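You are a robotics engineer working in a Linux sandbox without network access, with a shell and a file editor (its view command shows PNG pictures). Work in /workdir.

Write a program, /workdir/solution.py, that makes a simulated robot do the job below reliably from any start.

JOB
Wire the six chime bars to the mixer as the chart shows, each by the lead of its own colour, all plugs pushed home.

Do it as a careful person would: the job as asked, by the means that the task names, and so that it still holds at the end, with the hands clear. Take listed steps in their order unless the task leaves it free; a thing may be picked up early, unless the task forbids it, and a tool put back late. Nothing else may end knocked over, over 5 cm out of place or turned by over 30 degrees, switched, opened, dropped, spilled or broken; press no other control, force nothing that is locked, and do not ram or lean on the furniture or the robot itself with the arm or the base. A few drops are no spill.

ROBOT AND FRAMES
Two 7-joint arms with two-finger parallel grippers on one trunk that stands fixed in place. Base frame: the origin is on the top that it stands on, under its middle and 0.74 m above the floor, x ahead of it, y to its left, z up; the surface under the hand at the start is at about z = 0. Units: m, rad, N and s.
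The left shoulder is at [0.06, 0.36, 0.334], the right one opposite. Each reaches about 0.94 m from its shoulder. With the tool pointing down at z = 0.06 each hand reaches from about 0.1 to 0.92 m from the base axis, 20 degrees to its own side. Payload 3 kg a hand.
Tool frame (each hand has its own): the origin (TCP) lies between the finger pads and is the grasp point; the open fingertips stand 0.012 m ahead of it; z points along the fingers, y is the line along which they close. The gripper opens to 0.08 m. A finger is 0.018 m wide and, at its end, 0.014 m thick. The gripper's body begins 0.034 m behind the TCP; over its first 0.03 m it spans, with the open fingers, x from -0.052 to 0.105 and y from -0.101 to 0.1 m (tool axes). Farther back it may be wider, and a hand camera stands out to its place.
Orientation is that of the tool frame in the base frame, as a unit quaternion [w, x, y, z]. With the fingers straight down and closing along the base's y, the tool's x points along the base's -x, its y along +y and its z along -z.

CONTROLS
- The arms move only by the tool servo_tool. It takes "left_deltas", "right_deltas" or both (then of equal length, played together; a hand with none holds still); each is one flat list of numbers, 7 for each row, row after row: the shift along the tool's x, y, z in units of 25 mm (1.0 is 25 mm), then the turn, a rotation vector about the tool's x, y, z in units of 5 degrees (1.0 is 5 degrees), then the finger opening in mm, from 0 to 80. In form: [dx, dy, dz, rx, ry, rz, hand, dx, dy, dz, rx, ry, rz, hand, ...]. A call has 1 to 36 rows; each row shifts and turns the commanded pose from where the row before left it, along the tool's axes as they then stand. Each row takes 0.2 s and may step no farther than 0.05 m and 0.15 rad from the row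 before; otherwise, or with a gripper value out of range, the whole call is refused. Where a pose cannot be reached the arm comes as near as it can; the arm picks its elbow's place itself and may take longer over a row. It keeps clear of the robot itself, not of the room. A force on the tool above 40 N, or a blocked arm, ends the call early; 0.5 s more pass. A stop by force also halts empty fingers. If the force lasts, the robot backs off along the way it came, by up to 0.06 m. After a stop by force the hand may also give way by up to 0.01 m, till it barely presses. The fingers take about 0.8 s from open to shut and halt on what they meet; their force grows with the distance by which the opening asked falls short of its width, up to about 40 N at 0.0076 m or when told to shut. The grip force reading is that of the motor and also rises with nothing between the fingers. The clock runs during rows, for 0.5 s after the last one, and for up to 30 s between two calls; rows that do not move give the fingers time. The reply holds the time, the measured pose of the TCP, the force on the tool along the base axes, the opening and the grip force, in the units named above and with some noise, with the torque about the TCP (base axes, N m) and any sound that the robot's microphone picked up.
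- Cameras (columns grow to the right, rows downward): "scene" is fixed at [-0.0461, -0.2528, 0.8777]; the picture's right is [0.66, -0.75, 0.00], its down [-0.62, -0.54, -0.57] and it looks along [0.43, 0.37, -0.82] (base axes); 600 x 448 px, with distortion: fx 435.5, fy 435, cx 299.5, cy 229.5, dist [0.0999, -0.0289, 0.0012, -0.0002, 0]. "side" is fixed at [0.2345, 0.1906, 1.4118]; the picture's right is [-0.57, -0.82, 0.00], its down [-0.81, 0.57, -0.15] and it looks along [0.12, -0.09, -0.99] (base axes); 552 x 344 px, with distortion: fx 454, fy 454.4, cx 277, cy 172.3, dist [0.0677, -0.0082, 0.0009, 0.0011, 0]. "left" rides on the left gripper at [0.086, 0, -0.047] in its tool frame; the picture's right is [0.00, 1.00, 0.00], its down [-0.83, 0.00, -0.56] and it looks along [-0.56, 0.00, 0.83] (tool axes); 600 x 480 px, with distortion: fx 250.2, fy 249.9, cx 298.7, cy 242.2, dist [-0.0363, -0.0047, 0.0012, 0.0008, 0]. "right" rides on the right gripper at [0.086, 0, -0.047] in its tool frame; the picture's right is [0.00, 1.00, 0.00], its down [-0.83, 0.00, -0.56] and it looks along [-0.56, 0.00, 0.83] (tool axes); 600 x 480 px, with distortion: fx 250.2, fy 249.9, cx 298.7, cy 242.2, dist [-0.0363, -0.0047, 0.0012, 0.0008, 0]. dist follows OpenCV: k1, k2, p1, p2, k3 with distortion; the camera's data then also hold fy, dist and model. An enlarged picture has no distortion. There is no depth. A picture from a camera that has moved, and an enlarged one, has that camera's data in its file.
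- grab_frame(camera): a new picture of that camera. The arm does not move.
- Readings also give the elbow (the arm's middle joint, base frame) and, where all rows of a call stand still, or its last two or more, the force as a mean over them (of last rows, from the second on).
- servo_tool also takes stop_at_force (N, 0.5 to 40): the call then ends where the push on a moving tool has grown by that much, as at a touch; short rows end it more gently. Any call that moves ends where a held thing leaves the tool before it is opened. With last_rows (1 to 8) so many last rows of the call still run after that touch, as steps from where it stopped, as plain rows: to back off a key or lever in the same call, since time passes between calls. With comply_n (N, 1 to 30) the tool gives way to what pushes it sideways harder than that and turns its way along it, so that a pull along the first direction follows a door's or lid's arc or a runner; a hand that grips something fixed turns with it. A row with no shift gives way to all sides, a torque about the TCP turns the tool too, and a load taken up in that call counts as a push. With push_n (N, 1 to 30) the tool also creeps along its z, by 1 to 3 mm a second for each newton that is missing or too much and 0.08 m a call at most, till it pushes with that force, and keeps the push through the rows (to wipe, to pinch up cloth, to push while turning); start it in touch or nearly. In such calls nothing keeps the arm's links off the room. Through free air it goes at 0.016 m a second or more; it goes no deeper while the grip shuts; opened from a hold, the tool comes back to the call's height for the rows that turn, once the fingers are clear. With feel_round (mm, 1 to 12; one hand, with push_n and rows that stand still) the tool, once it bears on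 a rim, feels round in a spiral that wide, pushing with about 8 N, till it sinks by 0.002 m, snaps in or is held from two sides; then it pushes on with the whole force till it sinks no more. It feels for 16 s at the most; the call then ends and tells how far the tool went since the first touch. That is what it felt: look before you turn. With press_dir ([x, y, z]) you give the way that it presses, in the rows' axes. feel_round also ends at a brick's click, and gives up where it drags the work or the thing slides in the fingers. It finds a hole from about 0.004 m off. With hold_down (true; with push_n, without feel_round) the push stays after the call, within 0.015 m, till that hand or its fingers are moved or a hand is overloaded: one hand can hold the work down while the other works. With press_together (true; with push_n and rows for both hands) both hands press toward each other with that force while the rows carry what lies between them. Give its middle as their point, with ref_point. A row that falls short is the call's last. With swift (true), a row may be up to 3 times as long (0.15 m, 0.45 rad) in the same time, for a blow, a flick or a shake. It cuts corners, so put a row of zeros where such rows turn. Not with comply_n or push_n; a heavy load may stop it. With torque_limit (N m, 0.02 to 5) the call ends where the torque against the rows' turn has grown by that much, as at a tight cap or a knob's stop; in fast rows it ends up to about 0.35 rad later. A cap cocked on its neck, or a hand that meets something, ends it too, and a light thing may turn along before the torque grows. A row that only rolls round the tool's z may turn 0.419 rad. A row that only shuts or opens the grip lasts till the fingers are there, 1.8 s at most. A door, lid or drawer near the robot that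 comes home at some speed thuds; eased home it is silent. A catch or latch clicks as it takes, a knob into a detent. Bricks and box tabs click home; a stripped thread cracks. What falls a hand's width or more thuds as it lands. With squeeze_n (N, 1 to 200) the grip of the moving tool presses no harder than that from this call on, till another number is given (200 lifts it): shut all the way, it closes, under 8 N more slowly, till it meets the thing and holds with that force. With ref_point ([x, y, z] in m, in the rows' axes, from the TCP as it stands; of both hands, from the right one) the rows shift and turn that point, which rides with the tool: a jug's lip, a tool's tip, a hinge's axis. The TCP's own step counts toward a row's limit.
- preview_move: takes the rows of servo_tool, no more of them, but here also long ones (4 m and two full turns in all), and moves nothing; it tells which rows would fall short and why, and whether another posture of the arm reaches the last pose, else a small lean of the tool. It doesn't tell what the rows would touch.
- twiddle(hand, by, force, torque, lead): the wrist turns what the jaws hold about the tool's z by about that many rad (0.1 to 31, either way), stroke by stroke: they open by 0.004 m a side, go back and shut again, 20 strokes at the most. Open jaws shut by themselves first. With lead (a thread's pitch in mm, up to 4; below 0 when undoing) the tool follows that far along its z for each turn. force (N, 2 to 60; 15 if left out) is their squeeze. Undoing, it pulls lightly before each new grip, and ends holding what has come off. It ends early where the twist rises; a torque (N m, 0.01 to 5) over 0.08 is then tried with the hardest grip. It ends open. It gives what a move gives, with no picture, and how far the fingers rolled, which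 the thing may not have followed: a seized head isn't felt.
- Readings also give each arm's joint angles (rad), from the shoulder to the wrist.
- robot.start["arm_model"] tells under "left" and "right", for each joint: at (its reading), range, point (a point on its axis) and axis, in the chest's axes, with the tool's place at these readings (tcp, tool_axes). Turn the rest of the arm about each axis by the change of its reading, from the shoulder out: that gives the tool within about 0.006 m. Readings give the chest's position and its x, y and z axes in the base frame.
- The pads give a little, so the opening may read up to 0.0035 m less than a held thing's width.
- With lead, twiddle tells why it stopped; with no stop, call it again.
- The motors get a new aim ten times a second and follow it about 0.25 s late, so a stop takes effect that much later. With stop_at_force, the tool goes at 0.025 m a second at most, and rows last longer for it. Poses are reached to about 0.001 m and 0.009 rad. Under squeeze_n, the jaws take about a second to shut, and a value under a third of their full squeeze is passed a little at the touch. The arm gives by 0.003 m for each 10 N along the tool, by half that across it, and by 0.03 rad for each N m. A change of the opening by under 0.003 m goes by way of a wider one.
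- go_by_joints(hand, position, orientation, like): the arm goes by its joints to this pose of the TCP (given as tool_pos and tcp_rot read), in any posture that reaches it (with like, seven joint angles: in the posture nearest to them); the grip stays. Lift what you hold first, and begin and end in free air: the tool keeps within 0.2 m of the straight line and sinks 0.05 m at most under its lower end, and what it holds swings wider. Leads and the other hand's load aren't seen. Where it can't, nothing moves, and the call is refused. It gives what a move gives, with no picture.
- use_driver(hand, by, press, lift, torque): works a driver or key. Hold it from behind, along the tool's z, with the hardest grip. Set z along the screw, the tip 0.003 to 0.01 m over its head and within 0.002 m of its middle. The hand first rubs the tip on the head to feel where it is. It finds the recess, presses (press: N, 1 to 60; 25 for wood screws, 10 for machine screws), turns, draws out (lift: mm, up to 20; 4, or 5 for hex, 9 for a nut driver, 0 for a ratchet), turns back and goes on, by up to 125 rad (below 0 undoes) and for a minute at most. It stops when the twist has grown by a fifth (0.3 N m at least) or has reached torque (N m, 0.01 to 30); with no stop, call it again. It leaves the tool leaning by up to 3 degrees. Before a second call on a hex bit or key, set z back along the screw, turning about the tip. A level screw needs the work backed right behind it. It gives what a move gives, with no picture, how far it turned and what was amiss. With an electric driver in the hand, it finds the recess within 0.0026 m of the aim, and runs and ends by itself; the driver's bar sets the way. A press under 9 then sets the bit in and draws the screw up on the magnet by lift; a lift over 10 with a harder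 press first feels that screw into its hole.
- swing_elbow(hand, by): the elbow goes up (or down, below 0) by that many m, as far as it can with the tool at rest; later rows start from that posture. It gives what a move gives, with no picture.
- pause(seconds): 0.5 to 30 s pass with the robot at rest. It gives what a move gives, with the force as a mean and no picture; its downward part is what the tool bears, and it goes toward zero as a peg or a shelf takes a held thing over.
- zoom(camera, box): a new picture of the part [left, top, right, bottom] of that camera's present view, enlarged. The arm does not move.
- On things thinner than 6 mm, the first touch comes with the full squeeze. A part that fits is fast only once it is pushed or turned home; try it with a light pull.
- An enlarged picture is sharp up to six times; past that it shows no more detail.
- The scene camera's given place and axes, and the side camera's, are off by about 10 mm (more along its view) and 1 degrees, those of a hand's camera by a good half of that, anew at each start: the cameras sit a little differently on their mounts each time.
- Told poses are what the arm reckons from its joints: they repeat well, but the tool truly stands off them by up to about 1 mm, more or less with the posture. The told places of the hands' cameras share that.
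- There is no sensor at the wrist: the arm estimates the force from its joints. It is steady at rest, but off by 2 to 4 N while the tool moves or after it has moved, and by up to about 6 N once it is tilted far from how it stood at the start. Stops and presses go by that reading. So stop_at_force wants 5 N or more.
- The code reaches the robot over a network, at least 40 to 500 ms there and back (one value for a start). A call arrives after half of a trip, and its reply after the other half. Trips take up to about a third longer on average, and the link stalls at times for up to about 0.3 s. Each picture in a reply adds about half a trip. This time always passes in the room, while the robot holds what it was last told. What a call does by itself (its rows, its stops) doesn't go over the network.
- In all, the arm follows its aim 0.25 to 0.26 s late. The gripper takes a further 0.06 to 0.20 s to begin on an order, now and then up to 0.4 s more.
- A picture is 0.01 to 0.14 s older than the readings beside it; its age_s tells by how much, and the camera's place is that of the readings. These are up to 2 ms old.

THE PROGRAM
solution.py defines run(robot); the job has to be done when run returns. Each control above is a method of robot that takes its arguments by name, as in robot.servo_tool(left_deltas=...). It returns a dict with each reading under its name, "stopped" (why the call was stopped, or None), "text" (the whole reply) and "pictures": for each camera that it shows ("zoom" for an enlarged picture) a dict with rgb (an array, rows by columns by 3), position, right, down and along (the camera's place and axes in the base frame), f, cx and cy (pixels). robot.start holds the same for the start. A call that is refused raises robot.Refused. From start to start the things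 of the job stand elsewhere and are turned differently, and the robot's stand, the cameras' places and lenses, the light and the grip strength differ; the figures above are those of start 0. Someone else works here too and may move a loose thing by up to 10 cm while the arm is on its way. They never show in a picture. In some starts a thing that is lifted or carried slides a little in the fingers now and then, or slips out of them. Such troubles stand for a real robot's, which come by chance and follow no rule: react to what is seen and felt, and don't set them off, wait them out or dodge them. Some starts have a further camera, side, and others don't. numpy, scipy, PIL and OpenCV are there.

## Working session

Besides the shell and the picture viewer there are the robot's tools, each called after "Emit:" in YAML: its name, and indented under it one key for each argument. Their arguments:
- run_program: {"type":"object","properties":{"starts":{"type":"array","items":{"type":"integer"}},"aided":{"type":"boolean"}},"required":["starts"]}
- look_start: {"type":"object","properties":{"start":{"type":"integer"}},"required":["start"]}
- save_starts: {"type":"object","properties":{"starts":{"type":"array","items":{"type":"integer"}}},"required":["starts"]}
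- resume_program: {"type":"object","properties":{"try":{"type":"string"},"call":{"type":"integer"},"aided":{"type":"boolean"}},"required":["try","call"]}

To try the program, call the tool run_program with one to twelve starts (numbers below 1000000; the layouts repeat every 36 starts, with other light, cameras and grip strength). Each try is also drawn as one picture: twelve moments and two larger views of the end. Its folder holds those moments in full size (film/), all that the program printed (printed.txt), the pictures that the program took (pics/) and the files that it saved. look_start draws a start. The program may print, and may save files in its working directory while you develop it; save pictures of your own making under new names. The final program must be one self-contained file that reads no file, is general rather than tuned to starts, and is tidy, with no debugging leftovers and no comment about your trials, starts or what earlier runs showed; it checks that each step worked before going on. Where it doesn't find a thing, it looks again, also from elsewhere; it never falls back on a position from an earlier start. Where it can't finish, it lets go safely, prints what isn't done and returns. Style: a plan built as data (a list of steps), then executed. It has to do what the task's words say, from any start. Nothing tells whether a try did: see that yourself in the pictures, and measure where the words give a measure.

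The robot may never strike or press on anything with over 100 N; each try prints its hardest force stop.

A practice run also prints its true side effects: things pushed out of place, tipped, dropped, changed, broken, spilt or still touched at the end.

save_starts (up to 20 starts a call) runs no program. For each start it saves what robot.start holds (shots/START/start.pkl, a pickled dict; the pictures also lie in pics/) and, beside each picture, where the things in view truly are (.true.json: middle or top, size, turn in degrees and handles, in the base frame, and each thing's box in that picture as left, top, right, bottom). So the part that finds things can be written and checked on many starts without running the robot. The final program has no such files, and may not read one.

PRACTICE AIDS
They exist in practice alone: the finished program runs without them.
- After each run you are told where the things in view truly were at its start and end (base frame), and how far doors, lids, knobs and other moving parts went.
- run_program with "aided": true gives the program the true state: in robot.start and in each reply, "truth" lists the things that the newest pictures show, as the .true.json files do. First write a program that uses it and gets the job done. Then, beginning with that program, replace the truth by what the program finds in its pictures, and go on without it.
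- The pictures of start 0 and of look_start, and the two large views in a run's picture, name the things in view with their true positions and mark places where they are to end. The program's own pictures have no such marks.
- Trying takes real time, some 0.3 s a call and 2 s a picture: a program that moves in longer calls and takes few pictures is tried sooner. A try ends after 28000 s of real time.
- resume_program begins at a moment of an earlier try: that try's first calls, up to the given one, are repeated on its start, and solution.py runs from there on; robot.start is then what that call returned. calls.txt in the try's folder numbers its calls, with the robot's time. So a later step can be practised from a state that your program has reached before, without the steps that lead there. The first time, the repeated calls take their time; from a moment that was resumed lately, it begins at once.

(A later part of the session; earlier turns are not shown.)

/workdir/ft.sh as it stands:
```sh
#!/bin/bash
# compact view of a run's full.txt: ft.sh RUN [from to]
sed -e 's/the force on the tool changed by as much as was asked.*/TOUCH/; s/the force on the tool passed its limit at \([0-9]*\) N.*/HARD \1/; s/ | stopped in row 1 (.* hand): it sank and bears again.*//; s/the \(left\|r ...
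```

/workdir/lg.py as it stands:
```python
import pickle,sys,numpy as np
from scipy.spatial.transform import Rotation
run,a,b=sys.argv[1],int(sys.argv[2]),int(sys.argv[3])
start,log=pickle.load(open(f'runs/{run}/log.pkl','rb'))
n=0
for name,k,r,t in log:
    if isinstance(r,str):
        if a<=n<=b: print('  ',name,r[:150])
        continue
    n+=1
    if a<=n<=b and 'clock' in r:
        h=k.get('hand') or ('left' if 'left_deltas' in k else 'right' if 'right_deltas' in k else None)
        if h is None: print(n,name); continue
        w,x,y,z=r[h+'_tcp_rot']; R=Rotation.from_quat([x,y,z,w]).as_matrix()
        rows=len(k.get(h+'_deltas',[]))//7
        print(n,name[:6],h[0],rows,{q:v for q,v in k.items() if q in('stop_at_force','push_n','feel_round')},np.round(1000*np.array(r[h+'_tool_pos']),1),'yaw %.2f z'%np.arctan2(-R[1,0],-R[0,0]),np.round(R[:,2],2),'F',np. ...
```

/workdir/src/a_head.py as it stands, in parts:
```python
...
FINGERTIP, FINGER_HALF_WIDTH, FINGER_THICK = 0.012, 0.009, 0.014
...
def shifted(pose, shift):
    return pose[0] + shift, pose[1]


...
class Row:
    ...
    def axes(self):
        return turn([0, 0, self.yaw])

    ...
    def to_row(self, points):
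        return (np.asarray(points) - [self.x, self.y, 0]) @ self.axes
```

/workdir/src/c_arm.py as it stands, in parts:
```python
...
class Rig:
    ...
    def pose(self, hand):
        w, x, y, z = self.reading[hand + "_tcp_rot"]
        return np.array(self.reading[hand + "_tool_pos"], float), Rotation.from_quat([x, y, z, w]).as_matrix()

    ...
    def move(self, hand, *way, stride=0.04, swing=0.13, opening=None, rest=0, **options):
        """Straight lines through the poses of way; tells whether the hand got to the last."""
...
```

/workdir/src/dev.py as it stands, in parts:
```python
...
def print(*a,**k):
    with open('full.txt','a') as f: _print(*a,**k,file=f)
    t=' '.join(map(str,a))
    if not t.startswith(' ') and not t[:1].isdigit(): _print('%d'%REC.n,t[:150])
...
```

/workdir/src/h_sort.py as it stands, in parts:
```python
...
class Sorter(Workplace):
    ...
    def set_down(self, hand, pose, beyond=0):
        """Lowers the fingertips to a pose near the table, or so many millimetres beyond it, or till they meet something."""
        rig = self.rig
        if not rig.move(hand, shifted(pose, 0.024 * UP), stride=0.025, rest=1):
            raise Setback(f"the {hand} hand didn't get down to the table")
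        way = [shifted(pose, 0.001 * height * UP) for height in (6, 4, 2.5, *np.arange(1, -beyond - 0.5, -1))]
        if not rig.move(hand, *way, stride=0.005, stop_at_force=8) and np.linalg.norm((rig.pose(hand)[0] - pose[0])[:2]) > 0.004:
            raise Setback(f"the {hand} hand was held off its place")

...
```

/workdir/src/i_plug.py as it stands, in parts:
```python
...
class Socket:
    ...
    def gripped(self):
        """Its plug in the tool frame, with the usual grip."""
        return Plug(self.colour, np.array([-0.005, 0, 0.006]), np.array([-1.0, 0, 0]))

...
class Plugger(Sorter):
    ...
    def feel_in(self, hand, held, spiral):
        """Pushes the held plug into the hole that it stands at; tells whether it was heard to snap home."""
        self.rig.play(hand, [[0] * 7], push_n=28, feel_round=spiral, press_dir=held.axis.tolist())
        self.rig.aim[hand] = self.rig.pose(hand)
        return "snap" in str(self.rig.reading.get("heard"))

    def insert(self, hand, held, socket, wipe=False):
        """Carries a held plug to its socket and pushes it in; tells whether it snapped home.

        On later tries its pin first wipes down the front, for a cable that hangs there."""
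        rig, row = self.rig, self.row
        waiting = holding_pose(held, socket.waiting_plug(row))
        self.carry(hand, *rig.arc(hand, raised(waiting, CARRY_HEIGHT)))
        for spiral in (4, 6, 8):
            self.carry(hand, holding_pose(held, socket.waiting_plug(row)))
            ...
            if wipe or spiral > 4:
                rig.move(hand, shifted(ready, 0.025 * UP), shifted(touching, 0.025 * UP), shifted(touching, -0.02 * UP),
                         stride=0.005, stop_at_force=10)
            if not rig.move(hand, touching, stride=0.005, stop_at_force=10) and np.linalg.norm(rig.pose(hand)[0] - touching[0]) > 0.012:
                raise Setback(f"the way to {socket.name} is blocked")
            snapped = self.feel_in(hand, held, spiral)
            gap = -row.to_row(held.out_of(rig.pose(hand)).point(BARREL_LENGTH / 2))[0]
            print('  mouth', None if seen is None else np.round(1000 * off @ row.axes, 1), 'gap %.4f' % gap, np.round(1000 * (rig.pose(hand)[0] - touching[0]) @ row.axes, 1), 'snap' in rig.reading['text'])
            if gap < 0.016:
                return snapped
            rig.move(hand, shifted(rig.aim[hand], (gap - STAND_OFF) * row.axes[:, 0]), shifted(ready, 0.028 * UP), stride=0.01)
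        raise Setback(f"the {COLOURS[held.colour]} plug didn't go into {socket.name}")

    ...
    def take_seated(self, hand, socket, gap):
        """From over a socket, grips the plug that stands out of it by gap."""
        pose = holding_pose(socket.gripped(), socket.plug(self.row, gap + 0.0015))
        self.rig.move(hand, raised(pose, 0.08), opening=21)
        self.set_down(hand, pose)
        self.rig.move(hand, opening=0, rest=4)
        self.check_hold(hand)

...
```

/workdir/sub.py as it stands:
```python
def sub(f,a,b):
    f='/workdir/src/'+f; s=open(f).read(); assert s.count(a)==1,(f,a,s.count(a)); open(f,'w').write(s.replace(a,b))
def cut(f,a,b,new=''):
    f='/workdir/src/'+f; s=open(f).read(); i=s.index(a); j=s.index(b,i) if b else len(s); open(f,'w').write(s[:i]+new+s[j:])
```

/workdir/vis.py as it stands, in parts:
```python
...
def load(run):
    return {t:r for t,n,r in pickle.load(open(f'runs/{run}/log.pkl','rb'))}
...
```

```bash
cd /workdir; cat src/g_room.py
```

```text
# ---------------------------------------------------------------- room for the hand

ROW_BOXES = np.array([[(0, -MIXER_HALF, -1), (MIXER_DEPTH, MIXER_HALF, ROW_TOP)]]
                     + [[(0, v - BAR_HALF, -1), (ROW_DEPTH, v + BAR_HALF, ROW_TOP)] for v in BAR_V])
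MOST_WINDING = 3.6


def finger_points(opening):
    """Points on the fingers' edges, in the tool frame."""
    return np.array([(x, side * (opening / 2 + y), z) for x in (-FINGER_HALF_WIDTH, FINGER_HALF_WIDTH) for side in (-1, 1)
                     for y in (0, FINGER_THICK) for z in (FINGERTIP, 0, -0.012, -0.024)])


def on_table(pose):
    """Whether the fingertips are low enough to catch a cable."""
    return placed(finger_points(0.0), pose)[:, 2].min() < 0.003


def row_distance(row, points):
    """How near the points come to the mixer and the bars."""
    points = row.to_row(points)[:, None]
    outside = np.maximum(ROW_BOXES[:, 0] - points, points - ROW_BOXES[:, 1])
    return (np.linalg.norm(np.maximum(outside, 0), axis=2) + np.minimum(outside.max(2), 0)).min()


def clear_of_row(row, pose, opening):
    body, fingers = placed(HAND_BODY, pose), placed(finger_points(opening), pose)
    return body[:, 2].min() > 0.017 and row_distance(row, body) > 0.003 and row_distance(row, fingers) > 0.001


def row_margin(row, pose):
    """How far the upright hand keeps from the row as seen from above, for one pose or for many."""
    outline = row.to_row(placed(HAND_OUTLINE, pose))
    return np.maximum(-outline[..., 0], np.abs(outline[..., 1]) - ROW_HALF).min(-1) - 0.003


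def reach_margin(rig, hand, pose):
    """How far a pose (or each of many) lies inside the arm's reach, with room beside the trunk and the arms' bases."""
    outline = placed(HAND_OUTLINE, pose)[..., :2]
    neck = placed(np.outer([0.12, WRIST_LENGTH], -UP), pose)[..., :2]
    radius = np.linalg.norm(neck[..., 1, :] - rig.chain[hand].points[0, :2], axis=-1)
    posts = [(rig.chain[h].points[0, :2], 0.094, 0.182) for h in HANDS] + [(rig.reading["chest position"][:2], 0.075, 0.155)]
    return np.min([radius - 0.266, 0.785 - radius] + [np.linalg.norm(part - post, axis=-1).min(-1) - least
                                                      for post, near, far in posts for part, least in ((outline, near), (neck, far))], axis=0)


def within_reach(rig, hand, pose):
    return reach_margin(rig, hand, pose) > 0


def arm_margin(rig, hand, poses, yaw):
    """How much room an arm has (1 is ample, 0 none) at poses from which it is to turn the tool to yaw."""
    _, azimuth, twist = rig.chain[hand].bearing(poses)
    return np.min([reach_margin(rig, hand, poses) / 0.03, (2.75 - SIDE[hand] * twist) / 0.6,
                   (MOST_WINDING - np.abs(azimuth + twist - yaw)) / 0.9], axis=0)


@dataclass
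class Option:
    """A way to set the fingers down, and how awkward it is; once known, the hand for it and the shift that follows."""
    pose: tuple
    opening: float
    cost: float
    hand: str = None
    shift: np.ndarray = None


def plug_spine(plug):
    """Points along a plug, with its radius at each."""
    ahead = np.arange(-BARREL_LENGTH / 2 - RELIEF_LENGTH, BARREL_LENGTH / 2 + PIN_LENGTH, 0.002)
    return plug.point(ahead), np.where(np.abs(ahead) < BARREL_LENGTH / 2 - 0.002, BARREL_RADIUS, 0.0045)


def finger_gap(plugs, pose, opening):
    """How far these plugs keep from the fingers and from the space between them."""
    half, gap = np.array([FINGER_HALF_WIDTH, opening / 2 + FINGER_THICK]), 1.0
    for plug in plugs:
        if np.linalg.norm(plug.centre - pose[0]) < 0.12:
            points, radii = plug_spine(plug)
            local = (points - pose[0]) @ pose[1]
            outside = np.c_[np.abs(local[:, :2]) - half, local[:, 2] - FINGERTIP]
            gap = min(gap, (np.linalg.norm(np.maximum(outside, 0), axis=1) - radii).min())
    return gap


def tip_pose(point, yaw, pitch, edge=0.0):
    """The pose with the fingertips' middle (or the edge that far ahead of it) over point, and their lowest part at its height."""
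    axes = attitude(yaw, pitch)
    offset = axes @ [-edge, 0, FINGERTIP]
    return point - np.r_[offset[:2], FINGERTIP * axes[2, 2] - FINGER_HALF_WIDTH * abs(axes[2, 0])], axes


def find_grips(table, plug, others):
    """The grips that leave room for the fingers beside a plug and for the hand beside the row, the best first.

    There are none inside a narrow loop of a wired lead, which would ride up round the fingers."""
    if table.loops(plug, (0.003, 0.11)) & table.loops(plug, (-0.09, -0.003)):
        return []
    floor = ROW_TOP if plug.centre[2] > ROW_TOP else 0.0
    rise = np.clip(plug.rise, -0.3, 0.3) if abs(plug.rise) > 0.1 else 0.0
    grips, pinned = [], bool(table.loops(plug, (0.012, 0.06)))
    for shift in (-0.005, -0.009, -0.001, -0.013, 0.003):
        span = (shift - FINGER_HALF_WIDTH - 0.001, shift + FINGER_HALF_WIDTH + 0.001)
        if table.clutter(plug, span, (-0.003, 0.003)) > 12:
            continue
        for opening in (0.024, 0.019):
            outer = opening / 2 + FINGER_THICK + 0.001
            crowded = table.clutter(plug, span, (-outer, -0.007)) + table.clutter(plug, span, (0.007, outer)) > 14
            tips = max(floor + (0.0038 if crowded else 0.0018), plug.point(shift)[2] - 0.005)
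            for lean in (0.0, 0.12, 0.24):
                pose = tip_pose(np.r_[plug.point(shift)[:2], tips], plug.yaw, rise + lean)
                gap = finger_gap(others, pose, opening)
                if gap > -0.001 and clear_of_row(table.row, pose, opening):
                    cost = abs(shift + 0.005) / 0.008 + crowded + pinned + 0.4 * (opening < 0.02) + 4 * lean + max(0, 1 - gap / 0.002)
                    grips.append(Option(pose, opening, cost))
                    break
    return sorted(grips, key=lambda grip: grip.cost)


def find_pinches(table, stretch, others):
    """The ways to pinch a stretch of cable."""
    if table.clutter(stretch, (-0.012, 0.012), (-0.005, 0.005)) > 8:
        return []
    crowded = table.clutter(stretch, (-0.011, 0.011), (-0.022, 0.022)) > 14
    poses = [tip_pose(np.r_[stretch.centre[:2], 0.001], stretch.yaw + about, 0.0) for about in (0, np.pi)]
    return [Option(pose, 0.014, 3.0 * crowded) for pose in poses
            if finger_gap(others, pose, 0.014) > 0.001 and clear_of_row(table.row, pose, 0.014)]


def trailing(plug, cable, waypoints):
    """Where a plug ends up (centres, yaws) as the last point of its cable goes through waypoints, each one or many.

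    A short piece of cable carries the plug along as it lies; behind a long one it follows in the cable's track."""
    points = np.r_[cable[::-1], [plug.centre]] * [1, 1, 0]
    along = np.r_[0, np.cumsum(np.linalg.norm(np.diff(points, axis=0), axis=1))]
    stations = np.linspace(0, along[-1], 1 + max(1, round(along[-1] / 0.06)))
    links = list(np.transpose([np.interp(stations, along, values) for values in points.T]))
    lengths = np.linalg.norm(np.diff(links, axis=0), axis=1)
    for goal in waypoints:
        for head in np.linspace(*np.broadcast_arrays(links[0], goal * [1, 1, 0]), 25)[1:]:
            links[0] = head
            for k, length in enumerate(lengths):
                way = links[k + 1] - links[k]
                links[k + 1] = links[k] + length * way / (np.linalg.norm(way, axis=-1, keepdims=True) + 1e-9)
    stiff = np.clip((0.12 - along[-1]) / 0.05, 0, 1)
    centres = stiff * (points[-1] + links[0] - points[0]) + (1 - stiff) * links[-1]
    axes = stiff * plug.axis + (1 - stiff) * (links[-1] - links[-2]) / lengths[-1]
    return centres + BARREL_RADIUS * UP, np.arctan2(axes[..., 1], axes[..., 0])


class Prospect:
    """How awkward it would be to take a plug of one lead, anywhere on the table."""

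    def __init__(self, rig, table, colour):
        self.rig, self.table = rig, table
        plugs, loops = np.zeros((2, *table.labels.shape), np.uint8)
        for plug in table.plugs:
            plugs[table.cells(plug_spine(plug)[0])] |= plug.colour != colour
        for wired in table.wired():
            ends = [plug.centre for plug in table.seated if plug.colour == wired]
            cells = np.transpose(table.cells(np.r_[table.painted(wired), ends]))
            cv2.fillConvexPoly(loops, cv2.convexHull(cells[:, ::-1].astype(np.int32)), 1)
        self.to_plugs, self.to_loops = self.distances(plugs > 0), self.distances(loops > 0) - self.distances(loops == 0)
        self.to_cables = self.distances((table.labels >= 0) & (table.labels != colour))
        self.to_wired = self.distances(np.isin(table.labels, list(table.wired())))

    @staticmethod
    def distances(marked):
        return np.minimum(Table.STEP * cv2.distanceTransform((~marked).astype(np.uint8), cv2.DIST_L2, 5), 1.0)

    def hardship(self, centres, yaws, hands):
        """For plugs that lie there: 0 where one of hands takes them with ease, some units where it can't."""
        table, row = self.table, self.table.row
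        u, v, _ = np.moveaxis(row.to_row(centres), -1, 0)
        poses = centres + 0.007 * UP, attitude(yaws)
        fingers = table.cells(centres + np.multiply.outer([-0.019, 0, 0.019], heading(yaws + np.pi / 2)))
        spine = table.cells(centres + np.multiply.outer([-0.03, 0, 0.03, 0.05], heading(yaws)))
        terms = [(1.5, 4, np.max([arm_margin(self.rig, hand, poses, row.yaw) for hand in hands], axis=0)),
                 (1.5, 4, np.minimum(u + 0.39, 0.53 - np.abs(v)) / 0.05),
                 (0.6, 3, row_margin(row, poses) / 0.025),
                 (1.2, 2, (self.to_plugs[fingers].min(0) - 0.015) / 0.02),
                 (0.4, 2, (self.to_cables[fingers].min(0) - 0.008) / 0.015),
                 (0.7, 2.5, self.to_loops[spine].min(0) / 0.02)]
        return sum(weight * np.clip(1 - margin, 0, limit) for weight, limit, margin in terms)


def find_strokes(table, plug, others):
    """The ways to set the shut fingers down between a lead and the row, at its plug or its cable, the best first."""
    row, (spine, radii), cable = table.row, plug_spine(plug), table.trace(plug)
    stations = [(plug.point(s), 0.0062, abs(s + 0.004) / 0.025) for s in (-0.004, -0.014, 0.007, -0.026, 0.02, 0.032)]
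    stations += [(point, 0.001, 2.5 + 0.15 * k) for k, point in enumerate(cable[:24]) if k > 1]
    lead = np.r_[row.to_row(spine) + np.outer(radii, [1, 0, 0]), row.to_row(cable) + [CABLE_RADIUS, 0, 0]]
    strokes = []
    for point, height, cost in stations:
        u, v, _ = row.to_row(point)
        beside = lead[(np.abs(lead[:, 1] - v) < FINGER_THICK + 0.002) & (np.abs(lead[:, 0] - u) < 0.04)]
        for flipped, leans in ((0, (0.0, 0.13, 0.25)), (1, (0.2, 0.35, 0.5, 0.6, 0.68))):
            entries = [(lean + (0.006 - room) / 0.004, tip_pose(row.to_base(beside[:, 0].max() + room, v, height), row.yaw + flipped * np.pi,
                                                                lean * (1 - 2 * flipped), FINGER_HALF_WIDTH * (2 * flipped - 1)))
                       for lean in leans for room in (0.006, 0.003, 0.001, -0.002) if room > 0 or height > 0.005]
            entries = sorted(entries, key=lambda entry: entry[0])
            fitting = ((extra, pose) for extra, pose in entries if finger_gap(others, pose, 0.0) > -0.001 and clear_of_row(row, pose, 0.0))
            strokes += [Option(pose, 0.0, cost + extra) for extra, pose in islice(fitting, 2)]
    return sorted(strokes, key=lambda stroke: stroke.cost)


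def strip_depth(row, plug):
    """How far a plug on the table has to go from the row for the hand to have room over it."""
    pose = tip_pose(np.r_[plug.point(-0.005)[:2], 0.002], plug.yaw, 0.0)
    return next(d for d in np.arange(0, 0.4, 0.002) if clear_of_row(row, shifted(pose, (0.002 - d) * row.axes[:, 0]), 0.024))


def rake_goals(row, plugs):
    """For each plug on the table how far it has to go from the row, so that the hand can take them all, the outermost first."""
    goals = []
    for plug in sorted((p for p in plugs if p.centre[2] < ROW_TOP), key=lambda p: -row.to_row(p.centre)[0]):
        (u, v, _), need = row.to_row(plug.centre), strip_depth(row, plug)
        for inner, inner_need in goals:
            inner_u, inner_v, _ = row.to_row(inner.centre)
            if inner_need > 0 and inner.colour != plug.colour and abs(v - inner_v) < 0.2:
                need = max(need, u - inner_u + inner_need + (0.031 if abs(v - inner_v) < 0.06 else 0.02))
        goals.append((plug, need + 0.005 if need > 0.001 else 0.0))
    return [(plug, need) for plug, need in goals[::-1] if need > 0]
```

```bash
cd /workdir; ./ft.sh 027_start144 440 470; ./py lg.py 027_start144 450 463; ./ft.sh 027_start147 437 480; ./py lg.py 027_start147 444 472
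```

```text
  # 443 793.9 row 6 : TOUCH
plug into input 6: the plug was held back on its way
  moves ['drag the green cable 4.7', 'draw the plug out of the green bar 6.7']
454 t=810 drag left at [-152   22    1] pitch -0.00 cost 1.9 [  51 -193]
  # 459 821.9 row 10 : HARD 40
  pinch 0.0032 0.0015
  moves ['plug into input 6 0.8']
450 servo_ l 1 {} [313.9 255.4 139.4] yaw 1.43 z [-0.01 -0.01 -1.  ] F [1. 0. 1.] T [-0.1  0.1 -0.1] w 0.0205 
451 go_by_ l 0 {} [341.8 100.3 359.2] yaw 0.00 z [-0.31  0.   -0.95] F [ 0.  0. -1.] T [-0.1  0.2  0. ] w 0.0205 
452 pause
455 go_by_ l 0 {} [307.6 121.9 140. ] yaw -1.67 z [ 0.  0. -1.] F [-1.  0.  1.] T [-0.  -0.1  0. ] w 0.0205 
456 servo_ l 2 {} [307.6 121.8 139.9] yaw -1.67 z [ 0.  0. -1.] F [-1.  0.  1.] T [ 0.  -0.1  0. ] w 0.0137 
458 servo_ l 6 {} [306.1 122.4  37. ] yaw -1.67 z [ 0.  0. -1.] F [ 0. -0. -0.] T [0.  0.  0.1] w 0.0137 
459 servo_ l 10 {'stop_at_force': 8} [307.  122.1  12.5] yaw -1.67 z [ 0.  0. -1.] F [-1.  0. -0.] T [-0.1 -0.   0. ] w 0.0137 stopped in row 10 (left hand): the force
460 servo_ l 1 {} [306.1 122.2  13.5] yaw -1.67 z [ 0.  0. -1.] F [-1.  0. -1.] T [-0.1 -0.1  0. ] w 0.0137 
461 servo_ l 3 {} [306.  122.2  13.5] yaw -1.67 z [ 0.  0. -1.] F [-1. -0. -1.] T [-0.  -0.1  0. ] w 0.0032 
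462 servo_ l 2 {} [305.9 122.1  30.5] yaw -1.67 z [ 0.  0. -1.] F [-0.  0. -1.] T [-0.2  0.  -0.1] w 0.0032 
463 servo_ l 21 {'stop_at_force': 12} [359.2 -71.   31. ] yaw -1.67 z [ 0.  0. -1.] F [ 0. -1.  0.] T [ 0.   0.2 -0. ] w 0.0032 
437 t=836 plug input 5 right at [-206   26    2] pitch -0.00 cost 0.0 [0 0]
  443 close purple [ 255.  -119.7    5.3] [0.085 0.996 0.01 ] score 0.86
  grip [ 0.2545 -0.1247  0.014 ] 0.024 1.0 short 0.0006
  backing out
  # 449 856.2 right hand out of reach, approached as far as the arm can: row 3 (row 3: joint 4 at its end (1 is at the shoulder); short by 0.019 m and 0.0 rad)
  # 450 857.1 right hand out of reach, approached as far as the arm can: row 1 (row 1: joint 4 at its end (1 is at the shoulder); short by 0.037 m and 0.0 rad)
  # 451 858.0 right hand out of reach, approached as far as the arm can: row 1 (row 1: the arm would meet the robot's body; short by 0.017 m and 0.0 rad)
plug into input 5: the plug was held back on its way
  moves ['plug into input 5 4.6', 'move a plug of the purple lead 7.8', 'move a plug of the purple lead 9.6', 'drag the purple cable 4.3', 'draw the plug out of the purple bar 5.8']
461 t=871 drag left at [-208  -18    1] pitch -0.00 cost 1.0 [ 15 -26]
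  # 468 891.5 row 10 : HARD 40
  pinch 0.0031 0.0015
  moves ['plug into input 5 1.0']
480 t=908 plug input 5 right at [-196   -2    2] pitch -0.00 cost 0.5 [0 0]
444 servo_ r 3 {} [ 254.4 -125.    38.1] yaw 1.48 z [ 0.  0. -1.] F [-1.  1.  1.] T [-0.   0.2  0.2] w 0.0239 
445 servo_ r 8 {'stop_at_force': 8} [ 255.  -124.9   14.6] yaw 1.48 z [ 0.  0. -1.] F [-2.  0.  2.] T [-0.  -0.3  0.1] w 0.0239 
446 servo_ r 4 {} [ 255.  -124.9   14.6] yaw 1.48 z [ 0.  0. -1.] F [-1. -0.  2.] T [-0.  -0.2  0. ] w 0.0127 
447 servo_ r 1 {} [ 255.3 -124.7   17.2] yaw 1.48 z [ 0.  0. -1.] F [-1.  0.  2.] T [-0.  -0.2  0. ] w 0.0127 
448 servo_ r 3 {'stop_at_force': 12} [ 251.2 -164.8   17.3] yaw 1.48 z [ 0.  0. -1.] F [-1.  1. -0.] T [-0.1  0.2 -0.2] w 0.0127 
449 servo_ r 4 {'stop_at_force': 12} [ 251.1 -164.1   55.1] yaw 1.48 z [ 0.  0. -1.] F [-1. -0. -0.] T [-0.1 -0.1 -0.1] w 0.0127 
450 servo_ r 1 {} [ 251.2 -164.    55.1] yaw 1.48 z [ 0.  0. -1.] F [-1. -0. -0.] T [-0.1 -0.1 -0.1] w 0.0127 
451 servo_ r 3 {} [ 251.6 -163.4   55.8] yaw 1.48 z [ 0.  0. -1.] F [-0. -0.  0.] T [-0.1 -0.  -0.1] w 0.0127 
452 servo_ r 11 {'stop_at_force': 8} [ 253.  -125.9   19.1] yaw 1.48 z [ 0.  0. -1.] F [-1. -1.  1.] T [ 0.3 -0.2 -0. ] w 0.0127 
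453 servo_ r 2 {} [ 253.  -125.9   19.2] yaw 1.48 z [ 0.  0. -1.] F [-0. -1.  1.] T [ 0.3 -0.1  0. ] w 0.0208 
454 servo_ r 8 {} [ 252.8 -125.7  109. ] yaw 1.49 z [-0. -0. -1.] F [ 1. -1. -0.] T [ 0.1  0.1 -0.2] w 0.0208 
455 servo_ r 2 {} [ 252.8 -125.6  109. ] yaw 1.49 z [-0. -0. -1.] F [ 1. -1.  0.] T [ 0.1  0.1 -0.2] w 0.0208 
456 servo_ r 3 {} [ 252.8 -125.6  109. ] yaw 1.49 z [-0. -0. -1.] F [ 1. -1.  0.] T [ 0.1  0.2 -0.2] w 0.0208 
457 servo_ r 1 {} [ 252.7 -125.7  139. ] yaw 1.49 z [-0. -0. -1.] F [-1. -1. -0.] T [ 0.2  0.  -0.1] w 0.0208 
458 go_by_ r 0 {} [ 236.9 -151.2  358.6] yaw 3.14 z [ 0.31  0.   -0.95] F [-1.  2.  0.] T [-0.3  0.1  0. ] w 0.0208 
459 pause
462 go_by_ r 0 {} [ 292.1 -360.1  963.3] yaw 0.00 z [ 0.86 -0.   -0.51] F [-2.  3.  0.] T [-0.1  0.1 -0.1] w 0.0208 
463 go_by_ l 0 {} [ 250.8 -168.8  139.9] yaw 1.66 z [ 0. -0. -1.] F [ 1. -1.  1.] T [ 0.2 -0.1  0.1] w 0.0 
464 servo_ l 1 {} [ 250.7 -168.9  139.9] yaw 1.57 z [ 0. -0. -1.] F [ 0. -2.  0.] T [0.2 0.  0. ] w 0.0 
465 servo_ l 2 {} [ 250.7 -168.9  139.9] yaw 1.57 z [ 0. -0. -1.] F [ 1. -2.  1.] T [0.2 0.  0.1] w 0.014 
467 servo_ l 6 {} [ 249.4 -168.3   37.2] yaw 1.57 z [ 0. -0. -1.] F [-0. -1.  1.] T [0.1 0.  0. ] w 0.014 
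468 servo_ l 10 {'stop_at_force': 8} [ 249.  -168.8   12.4] yaw 1.57 z [ 0. -0. -1.] F [-0. -0.  2.] T [ 0.2 -0.   0. ] w 0.014 stopped in row 10 (left hand): the force
469 servo_ l 1 {} [ 248.8 -168.9   13.6] yaw 1.57 z [ 0. -0. -1.] F [-0. -1.  0.] T [ 0.1 -0.  -0.1] w 0.014 
470 servo_ l 3 {} [ 248.8 -168.8   13.5] yaw 1.57 z [ 0. -0. -1.] F [-0. -0.  1.] T [ 0.1 -0.  -0.1] w 0.0031 
471 servo_ l 2 {} [ 248.8 -168.9   30.9] yaw 1.57 z [ 0. -0. -1.] F [ 2. -1. -0.] T [0.1 0.2 0. ] w 0.0031 
472 servo_ l 3 {'stop_at_force': 12} [ 263.3 -194.5   31.4] yaw 1.57 z [ 0. -0. -1.] F [ 0. -0.  2.] T [-0.   0.1  0.1] w 0.0031 
```

```bash
cd /workdir; ./ft.sh 027_start164 500 620 | cut -c1-220; ./ft.sh 027_start152 | grep -B8 -A3 "didn't get down" | cut -c1-220
```

```text
506 t=967 move purple left at [-200 -184    2] pitch -0.00 cost 0.0 [ 119 -138]
  511 close purple [ 209.8 -237.4    5.8] [-0.091 -0.996 -0.006] score 0.84
  grip [ 0.2103 -0.2324  0.014 ] 0.024 0.0 short 0.0007
  # 517 988.8 left hand out of reach, approached as far as the arm can: row 4 (row 4: the arm would meet the robot's body; short by 0.007 m and 0.07 rad)
move a plug of the purple lead: the plug was held back on its way
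  moves ['plug into input 5 6.5', 'move a plug of the purple lead 10.6', 'drag the purple cable 9.3', 'move a plug of the purple lead 5.5', 'drag the purple cable 8.9']
528 t=1005 move purple right at [-231  262    2] pitch -0.00 cost 0.4 [103 159]
  534 close purple [178.3 214.7   6.8] [-0.159  0.987 -0.026] score 0.83
  grip [0.1791 0.2098 0.0141] 0.024 0.0 short -0.0002
  # 540 1030.2 right hand out of reach, approached as far as the arm can: row 4 (row 4: the arm would meet the other arm; short by 0.013 m and 0.035 rad)
move a plug of the purple lead: the plug was held back on its way
  moves ['plug into input 5 12.8', 'move a plug of the purple lead 8.2', 'drag the purple cable 9.6', 'move a plug of the purple lead 11.2', 'drag the purple cable 10.2']
551 t=1046 move purple left at [-207 -171    4] pitch -0.00 cost 2.4 [ 117 -144]
  557 close purple [ 203.2 -232.3    5.1] [-0.067 -0.998 -0.009] score 0.80
  grip [ 0.2035 -0.2273  0.0158] 0.024 1.0 short 0.0008
  # 563 1070.8 left hand out of reach, approached as far as the arm can: row 3 (row 3: the arm would meet the robot's body; short by 0.006 m and 0.052 rad)
move a plug of the purple lead: the plug was held back on its way
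  moves ['plug into input 5 13.9', 'move a plug of the purple lead 13.5', 'drag the purple cable 11.0', 'move a plug of the purple lead 13.0', 'drag the purple cable 10.7']
574 t=1086 drag right at [-226  232    1] pitch -0.00 cost 1.3 [113 113]
  pinch 0.0034 0.0011
  moves ['plug into the purple bar 4.1', 'plug into input 5 3.6', 'move a plug of the purple lead 6.1', 'move a plug of the purple lead 6.1', 'drag the purple cable 5.8', 'move a plug of the purple le
592 t=1123 plug input 5 right at [-116  378    2] pitch -0.00 cost 0.0 [0 0]
  597 close purple [294.6 332.2   5.1] [0.087 0.996 0.022] score 0.84
  grip [0.2942 0.3272 0.0139] 0.024 0.0 short 0.0002
  605 held purple [-4.4 -0.3  8.2] [-1.     0.007 -0.002] score 0.93
   was [-4.5  0.   7.1] scores 0.93 0.89 width 0.0132
  # 609 1173.5 went [0.0267, 0.0001, -0.0006] | heard: snap
  mouth [-0.   0.1 -0.3] gap -0.0095 [42.  -0.1 -0.2] True
  612 seated purple [ 394.3 -102.4   34.9] [ 1.    -0.003  0.001] score 0.84
  seated [ 1.9  0.1 -0.1]
  moves ['drag the purple cable 6.2', 'draw the plug out of input 5 10.0']
617 t=1182 drag left at [-249 -111    1] pitch -0.00 cost 1.9 [  0 180]
  pinch 0.0034 0.0013
  moves ['plug into the purple bar 0.8']
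  mouth [0.  0.5 0.4] gap -0.0033 [35.7 -0.1 -0.4] True
  237 seated yellow [516.1 172.9  35.2] [ 0.711 -0.703  0.005] score 0.75
  seated [ 1.8 -0.1  0.2]
  moves ['plug into input 3 5.7', 'drag the blue cable 4.0', 'move a plug of the blue lead 3.6', 'move a plug of the blue lead 5.3', 'drag the blue cable 7.3']
246 t=407 move blue left at [-167  107    4] pitch -0.00 cost 1.0 [  1 229]
  251 close blue [427.2 297.    7.1] [ 0.588  0.809 -0.016] score 0.88
  # 253 418.6 row 8 : TOUCH
  grip [0.4243 0.293  0.0158] 0.024 1.0 short 0.0043
move a plug of the blue lead: the fingers didn't get down beside the blue plug
  moves ['plug into input 3 9.2', 'drag the blue cable 4.8', 'move a plug of the blue lead 10.1', 'move a plug of the blue lead 8.9', 'drag the blue cable 7.8']
262 t=429 drag left at [-142 -269    1] pitch -0.00 cost 0.9 [21 77]
  # 267 440.1 row 10 : TOUCH
--
  mouth [0.  0.5 0. ] gap -0.0035 [35.8 -0.5  0.2] True
  299 seated blue [278.4 -65.9  34.9] [ 0.708 -0.706  0.009] score 0.48
  seated [ 0.8  0.4 -0.1]
  moves ['plug into input 3 1.5']
304 t=508 plug input 3 left at [-179  129    4] pitch -0.00 cost 1.0 [0 0]
  309 close blue [432.8 321.1   7.2] [ 0.622  0.783 -0.02 ] score 0.89
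  # 311 518.7 row 8 : TOUCH
  grip [0.4296 0.3172 0.0158] 0.024 1.0 short 0.0042
plug into input 3: the fingers didn't get down beside the blue plug
  moves ['plug into input 3 5.3', 'move a plug of the blue lead 11.4', 'move a plug of the blue lead 9.1', 'drag the blue cable 5.5', 'draw the plug out of the blue bar 6.6']
320 t=529 plug input 3 right at [-179  128    4] pitch -0.00 cost 4.8 [0 0]
  326 close blue [431.7 319.1   6.8] [ 0.63   0.776 -0.012] score 0.89
  # 328 544.3 row 8 : TOUCH
  grip [0.4286 0.3152 0.0158] 0.024 1.0 short 0.0044
plug into input 3: the fingers didn't get down beside the blue plug
  moves ['drag the blue cable 6.0', 'draw the plug out of the blue bar 7.6']
337 t=554 drag right at [-155  -32    1] pitch -0.00 cost 1.7 [  48 -184]
  pinch 0.0034 0.0013
```

```bash
cd /workdir; cp -r src src_027; cat > /tmp/e.py <<'EOF'
from sub import *
sub('i_plug.py', """            if gap < 0.016:
                return snapped
""", """            if row.to_row(rig.pose(hand)[0])[0] > -FINGER_HALF_WIDTH - 0.006:
                # The plug has slid back in the fingers, which may have met the front before it.
                rig.move(hand, opening=21, rest=2)
                self.take_seated(hand, socket, 0.0)
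                return self.feel_in(hand, socket.gripped(), 1) or snapped
            if gap < 0.016:
                return snapped
""")
sub('h_sort.py', "*np.arange(1, -beyond - 0.5, -1))]", "*np.arange(1, -beyond - 0.1, -0.5))]")
EOF
PYTHONPATH=. python3 /tmp/e.py; grep -h 'mouth' runs/027_*/full.txt | python3 -c "
import sys,re
import numpy as np
g=[float(re.search(r'gap (\S+)',l).group(1)) for l in sys.stdin]
print(np.round(np.sort(g)*1000,1))"; for r in runs/027_*; do ./py - <<EOF
import pickle,numpy as np
s,log=pickle.load(open('$r/log.pkl','rb'))
print('$r',[round(1000*l[2][('left' if 'left_deltas' in l[1] else 'right')+'_tool_pos'][0]) for l in log if 'feel_round' in l[1]])
EOF
done; cat py
```

```text
[-12.8 -12.6 -12.6 -12.5 -12.4 -12.4 -12.4 -12.3 -12.3 -12.2 -12.  -11.8
 -11.5 -11.4 -11.3 -11.1 -11.1 -11.  -11.  -10.9 -10.8 -10.8 -10.6 -10.4
 -10.2 -10.2 -10.1 -10.1 -10.   -9.8  -9.8  -9.5  -9.3  -9.1  -8.5  -7.2
  -6.7  -4.7  -4.7  -4.5  -4.4  -4.2  -4.1  -4.1  -4.   -3.8  -3.7  -3.7
  -3.6  -3.5  -3.5  -3.4  -3.4  -3.4  -3.3  -3.3  -3.3  -3.2  -3.1  -3.1
  -3.1  -3.   -2.9  -2.9  -2.9  -2.8  -2.8  -2.8  -2.7  -2.7  -2.7  -2.6
  -2.6  -2.6  -2.6  -2.5  -2.5  -2.4  -2.4  -2.4  -2.4  -2.4  -2.3  -2.2
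  -2.2  -2.2  -2.1  -2.1  -2.   -2.   -1.9  -1.9  -1.9  -1.8  -1.8  -1.8
  -1.7  -1.7  -1.7  -1.6  -1.6  -1.6  -1.5  -1.5  -1.4  -1.4  -1.4  -1.4
  -1.4  -1.4  -1.4  -1.3  -1.3  -1.3  -1.3  -1.3  -1.2  -1.2  -1.2  -1.2
  -1.1  -1.1  -1.1  -1.1  -1.   -1.   -1.   -1.   -0.9  -0.9  -0.9  -0.9
  -0.8  -0.8  -0.8  -0.8  -0.8  -0.8  -0.7  -0.7  -0.7  -0.5  -0.    0.1
   1.2   6. ]
runs/027_start144 [438, 439, 438, 438, 447, 440, 439, 439, 438, 439, 439, 438, 436, 440, 439]
runs/027_start145 [390, 389, 391, 390, 389, 389, 390, 391, 390, 391, 390, 392]
runs/027_start147 [437, 435, 439, 439, 439, 450, 439, 439, 439, 439, 430, 442, 440]
runs/027_start151 [580, 512, 276, 466, 486, 680, 325, 392, 226, 416, 440, 630]
runs/027_start152 [679, 490, 580, 515, 278, 466, 392, 327, 228, 416, 629, 442]
runs/027_start156 [450, 450, 449, 450, 449, 449, 450, 450, 448, 450, 448, 450, 448]
runs/027_start157 [400, 398, 399, 400, 400, 399, 400, 399, 400, 398, 399, 398, 386, 389, 390]
runs/027_start160 [439, 440, 438, 439, 439, 438, 438, 439, 438, 440, 438, 438]
runs/027_start164 [396, 399, 398, 399, 398, 399, 398, 400, 398, 395, 399, 398]
runs/027_start170 [438, 440, 438, 439, 440, 438, 439, 438, 438, 440, 439, 439]
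runs/027_start174 [385, 385, 391, 390, 392, 389, 388, 390, 388, 390, 390, 393, 390, 389]
runs/027_start177 [439, 438, 438, 439, 439, 441, 440, 439, 440, 440, 440, 439, 437]
#!/bin/bash
cd /workdir; PYTHONPATH=/workdir:$PYTHONPATH exec python3 "$@"
```

```bash
cd /workdir; cat > /tmp/e.py <<'EOF'
from sub import *
sub('i_plug.py', """            if row.to_row(rig.pose(hand)[0])[0] > -FINGER_HALF_WIDTH - 0.006:
                # The plug has slid back in the fingers, which may have met the front before it.
                rig.move(hand, opening=21, rest=2)
                self.take_seated(hand, socket, 0.0)
                return self.feel_in(hand, socket.gripped(), 1) or snapped
            if gap < 0.016:
                return snapped
""", """            if gap < 0.016:
                return self.push_on(hand, held) or snapped
""")
sub('i_plug.py', """    def insert(self, hand, held, socket, wipe=False):""", """    def push_on(self, hand, held):
        \"\"\"Fingers that have slid up to the front may have met it before the plug: they grip farther back and push once more.\"\"\"
        rig = self.rig
        if self.row.to_row(rig.pose(hand)[0])[0] < -FINGER_HALF_WIDTH - 0.004:
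            return False
        rig.move(hand, opening=19, rest=2)
        rig.move(hand, shifted(rig.aim[hand], -0.012 * self.row.axes[:, 0]), stride=0.006, rest=1)
        rig.move(hand, opening=0, rest=4)
        return self.feel_in(hand, held, 1)

    def insert(self, hand, held, socket, wipe=False):""")
EOF
PYTHONPATH=. python3 /tmp/e.py; cat src/b_view.py src/d_row.py
```

```text
# ---------------------------------------------------------------- pictures

class View:
    """A picture with its camera; mount is the camera's offset (shift, turn) from its told place."""

    def __init__(self, picture, hand, mount):
        self.rgb, self.hand = picture["rgb"], hand
        self.told_at = np.array(picture["position"], float)
        left, _, right = np.linalg.svd(np.array([picture[k] for k in ("right", "down", "along")], float))
        self.told_axes = left @ right
        self.focal = np.array([picture["f"], picture.get("fy", picture["f"])], float)
        self.centre = np.array([picture["cx"], picture["cy"]], float)
        self.dist = np.array(picture.get("dist", np.zeros(5)), float)
        self.remount(mount)

    def remount(self, mount):
        self.at = self.told_at + mount[:3] @ self.told_axes
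        self.axes = turn(mount[3:]).T @ self.told_axes

    def project(self, points):
        local = (np.asarray(points) - self.at) @ self.axes.T
        depth = np.maximum(local[..., 2], 1e-3)
        x, y = local[..., 0] / depth, local[..., 1] / depth
        k1, k2, p1, p2, k3 = self.dist
        r = np.minimum(x * x + y * y, 4.0)
        gain = 1 + r * (k1 + r * (k2 + r * k3))
        bent = [x * gain + 2 * p1 * x * y + p2 * (r + 2 * x * x), y * gain + p1 * (r + 2 * y * y) + 2 * p2 * x * y]
        return np.stack(bent, -1) * self.focal + self.centre

    def rays(self, pixels):
        flat = (np.asarray(pixels, float).reshape(-1, 1, 2) - self.centre) / self.focal
        flat = cv2.undistortPoints(flat, np.eye(3), self.dist).reshape(-1, 2)
        return np.c_[flat, np.ones(len(flat))] @ self.axes

    def on_plane(self, pixels, point, normal):
        rays = self.rays(pixels)
        return self.at + rays * (np.dot(point - self.at, normal) / (rays @ normal))[:, None]

    def shows(self, points, margin=2):
        pixels = self.project(points)
        return np.all((pixels >= margin) & (pixels < np.array(self.rgb.shape[1::-1]) - 1 - margin), axis=-1)

    def sample(self, points, image=None, how=cv2.INTER_LINEAR):
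        """The picture (or a map of its size) at a grid of points of the room."""
        pixels = np.clip(self.project(points), -9, 9999).astype(np.float32)
        return cv2.remap(self.rgb if image is None else image, pixels[..., 0], pixels[..., 1], how)


def white_gain(pixels):
    """Channel gains that give the plain table in these pixels a standard pale tint."""
    pixels = pixels.reshape(-1, 3).astype(np.float32)
    top = pixels.max(1)
    plain = pixels[(pixels.min(1) > 0.55 * top) & (top > 0.6 * np.median(top)) & (top < 250)]
    table = np.median(plain if len(plain) > 100 else pixels, axis=0) + 1
    return (np.array([0.72, 0.70, 0.61]) / table).astype(np.float32)


def paint_labels(rgb, gain):
    """For each pixel the index of the lead colour that it shows, or -1."""
    hsv = cv2.cvtColor(cv2.GaussianBlur(rgb.astype(np.float32) * gain, (0, 0), 0.6), cv2.COLOR_RGB2HSV)
    hue, saturation, value = hsv[..., 0], hsv[..., 1], hsv[..., 2]
    off = np.abs((hue[..., None] - HUES.astype(np.float32) + 180) % 360 - 180)
    label = off.argmin(-1)
    vivid = (saturation > SATURATIONS[label]) & (saturation * value > 0.09) & (off.min(-1) < 30)
    return np.where(vivid, label, -1).astype(np.int8)


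def best_peak(scores):
    """Sub-pixel (column, row) and height of the highest inner peak of a map."""
    inner = scores[1:-1, 1:-1]
    j, i = np.add(np.unravel_index(inner.argmax(), inner.shape), 1)

    def vertex(a, b, c):
        return float(np.clip(0.5 * (a - c) / min(a - 2 * b + c, -1e-9), -1, 1))

    return np.array([i + vertex(*scores[j, i - 1:i + 2]), j + vertex(*scores[j - 1:j + 2, i])]), scores[j, i]


def mark_scores(view, points, step, kind):
    """How well a round mark fits at each point of a grid: a mixer lamp, or a socket's bright ring."""
    image = view.sample(points).astype(np.float32)
    n = int(round(0.006 / step))
    radius = np.hypot(*np.mgrid[-n:n + 1, -n:n + 1]) * step
    if kind == "lamp":
        signal = image[..., 1] - (image[..., 0] + image[..., 2]) / 2
        pattern = 1 / (1 + np.exp((radius - LAMP_RADIUS) / 0.0004))
    elif kind == "ring":
        signal = image.mean(2)
        pattern = np.exp(-((radius - SOCKET_RING) / 0.0006) ** 2)
    else:
        signal = image.max(2) - image.min(2)
        pattern = 1 / (1 + np.exp((SOCKET_RING + 0.0003 - radius) / 0.0004))
    scores = cv2.matchTemplate(signal, pattern.astype(np.float32), cv2.TM_CCOEFF_NORMED)
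    return np.pad(np.nan_to_num(scores), n)


def find_mark(view, near, right, down, kind, reach):
    """The point of a plane, within reach of near, at which the view shows that mark; or None."""
    step, half = 0.00025, reach + 0.0065
    points = plane_points(near, right, down, (-half, half), (-half, half), step)
    (i, j), score = best_peak(mark_scores(view, points, step, kind))
    found = points[0, 0] + step * (i * right + j * down)
    return found if score > 0.55 and view.shows(found, 8) else None


# ---------------------------------------------------------------- the row and the chart

def search_row(view, gain):
    """The row's place from the colours of its bars and its dark mixer, and how well it fits (0 to 1)."""
    labels = paint_labels(view.rgb, gain)
    dark = ((view.rgb * gain).max(2) < 0.42) & (labels < 0)
    maps = np.stack([labels == k for k in range(6)] + [dark, ~dark & (labels < 0)]).astype(np.float32)
    model = [(u, v + side * across, z, k) for k, v in enumerate(BAR_V) for side in (-1, 1)
             for u, across, z in ((0, 0.012, 0.03), (0, 0.012, 0.048), (0.07, 0.02, 0.055))]
    model += [(u, v, ROW_TOP, 6) for u in (0.036, 0.066) for v in (-0.105, -0.07, 0, 0.07, 0.105)]
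    model += [(0.004, v, 0, 7) for v in (-0.137, 0.137)] + [(0.115, v, ROW_TOP, 7) for v in (-0.04, 0, 0.04)]
    model = np.array(model)
    height, width = labels.shape
    best, fit = np.array([0.45, 0.0, 0.0]), 0.0
    for reach, step, blur in (((0.22, 0.4, 1.1), (0.015, 0.015, 0.06), 4.0), ((0.03, 0.03, 0.1), (0.003, 0.003, 0.01), 1.2)):
        soft = ndimage.gaussian_filter(maps, (0, blur, blur))
        xs, ys, yaws = (b + np.arange(-r, r + s / 2, s) for b, r, s in zip(best, reach, step))
        origins = np.stack(np.meshgrid(xs, ys, [0.0]), -1).reshape(-1, 1, 3)
        fit = 0.0
        for yaw in yaws:
            pixels = view.project(origins + model[:, :3] @ turn([0, 0, yaw]).T).round().astype(int)
            i, j = pixels[..., 0].clip(0, width - 1), pixels[..., 1].clip(0, height - 1)
            inside = (i == pixels[..., 0]) & (j == pixels[..., 1])
            score = (soft[model[:, 3].astype(int), j, i] * inside).mean(1)
            if score.max() > fit:
                best, fit = np.r_[origins[score.argmax(), 0, :2], yaw], score.max()
    return Row(*best), fit


def mixer_marks(row):
    return {"lamp": row.to_base(LAMP_U, INPUT_V, ROW_TOP), "ring": row.to_base(0.0, INPUT_V, SOCKET_Z)}


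def mixer_corners(row):
    return row.to_base(*np.meshgrid([-0.015, 0.085], [-0.125, 0.125], [0.015, ROW_TOP]))


def sight_marks(view, row):
    """The pixels of the mixer's lamps and socket rings, as (view, kind, index, pixel)."""
    ahead, left = row.axes[:, 0], row.axes[:, 1]
    sightings = []
    for kind, down, normal in (("lamp", ahead, UP), ("ring", UP, -ahead)):
        marks = mixer_marks(row)[kind]
        if unit(view.at - marks.mean(0)) @ normal < 0.4:
            continue
        step, reach = 0.0005, 0.04
        points = plane_points(marks.mean(0), left, down, (-0.15, 0.15), (-0.055, 0.055), step)
        scores = ndimage.maximum_filter(mark_scores(view, points, step, kind), 7)
        n, best = int(reach / step), (0.0, None)
        for slant in np.arange(-0.08, 0.081, 0.02):
            for scale in (0.94, 0.97, 1.0, 1.03, 1.06):
                offsets = np.c_[INPUT_V * scale, INPUT_V * slant]
                cells = ((offsets + [0.15, 0.055]) / step).round().astype(int)
                total = sum(scores[j - n:j + n + 1, i - n:i + n + 1] for i, j in cells) / 6
                shift, score = best_peak(total)
                if score > best[0]:
                    best = score, offsets + (shift - n) * step
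        if best[0] < 0.5:
            continue
        for index, (across, along) in enumerate(best[1]):
            found = find_mark(view, marks.mean(0) + across * left + along * down, left, down, kind, 0.004)
            if found is not None:
                sightings.append((view, kind, index, view.project(found)))
    return sightings


def fit_cameras(sightings, row, mounts):
    """The row's place and both cameras' mounts that explain the sightings, and the sightings' errors."""
    views = list({id(s[0]): s[0] for s in sightings}.values())

    def errors(x):
        marks = mixer_marks(Row(*x[:3]))
        for view in views:
            view.remount(x[3:9] if view.hand == "left" else x[9:])
        return np.array([view.project(marks[kind][index]) - pixel for view, kind, index, pixel in sightings])

    spread = np.tile([0.007] * 3 + [0.01] * 3, 2)
    start = np.r_[row.x, row.y, row.yaw, mounts["left"], mounts["right"]]
    x = least_squares(lambda x: np.r_[errors(x).ravel(), 0.5 * x[3:] / spread], start, x_scale=0.01, loss="soft_l1").x
    return Row(*x[:3]), {"left": x[3:9], "right": x[9:]}, np.linalg.norm(errors(x), axis=1)


def glyph(ink):
    """A figure cut out of its picture, stretched to a standard size and normalised."""
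    rows, columns = np.nonzero(ink > 0.5)
    cut = ink[rows.min():rows.max() + 1, columns.min():columns.max() + 1].astype(np.float32)
    shape = cv2.GaussianBlur(cv2.resize(cut, (24, 32), interpolation=cv2.INTER_AREA), (0, 0), 1.0).ravel()
    return unit(shape - shape.mean() + 1e-9)


def mixer_figures(view, row):
    """The figures 1 to 6 that are printed over the mixer's inputs."""
    figures = []
    for v in INPUT_V:
        points = plane_points(row.to_base(0, v, 0.0535), -row.axes[:, 1], -UP, (-0.011, 0.011), (-0.0088, 0.011), 0.00025)
        grey = view.sample(points).min(2).astype(np.float32)
        low, high = np.percentile(grey, [30, 95])
        ink = np.clip((grey - low) / max(high - low, 1.0), 0, 1)
        parts, count = ndimage.label(ink > 0.5)
        if not count:
            raise Setback("the mixer's figures can't be seen")
        largest = parts == 1 + np.bincount(parts.ravel())[1:].argmax()
        figures.append(glyph(ink * ndimage.binary_dilation(largest, iterations=2)))
    return np.array(figures)


def chart_points(row, step):
    """A grid on a plane that leans behind the mixer as the chart does."""
    up_the_board = row.axes @ [np.sin(0.35), 0, np.cos(0.35)]
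    return plane_points(row.to_base(0.15, 0, 0.08), -row.axes[:, 1], -up_the_board, (-0.26, 0.26), (-0.3, 0.02), step)


def read_chart(view, gain, row, figures):
    """For each colour the mixer input (0 to 5) that its line on the chart leads to."""
    image = view.sample(chart_points(row, 0.0005))
    labels = paint_labels(image, gain)
    grey = image.max(2).astype(np.float32)
    paper = cv2.morphologyEx(grey, cv2.MORPH_CLOSE, np.ones((31, 31), np.uint8))
    ink = np.clip((paper - grey) / (0.7 * paper + 1), 0, 1) * (labels < 0)
    _, parts, boxes, _ = cv2.connectedComponentsWithStats((ink > 0.5).astype(np.uint8))
    fits = []
    for k, colour in enumerate(COLOURS):
        count, tags, stats, _ = cv2.connectedComponentsWithStats((labels == k).astype(np.uint8))
        if count < 2:
            raise Setback(f"no {colour} line on the chart")
        rows, columns = np.nonzero(tags == 1 + (stats[1:, 2] * (stats[1:, 4] > 2000)).argmax())
        edge, level = columns.max(), np.mean(np.percentile(rows, [5, 95]))
        last = None
        for part in np.argsort(boxes[:, 0]):
            x, y, w, h, _ = boxes[part]
            if 22 < h < 80 and w < 3 * h and edge - 3 <= x < edge + (260 if last is None else 45) and abs(y + h / 2 - level) < h / 3:
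                last, edge, level = part, x + w, y + h / 2
        if last is None:
            raise Setback(f"no text at the chart's {colour} line")
        fits.append(figures @ glyph(ink * ndimage.binary_dilation(parts == last, iterations=2)))
    fits = np.array(fits)
    inputs = linear_sum_assignment(-fits)[1]
    if fits[np.arange(6), inputs].min() < 0.6 or np.any(fits.argmax(1) != inputs):
        raise Setback("the chart's figures are unclear")
    return dict(zip(COLOURS, inputs.tolist()))
```

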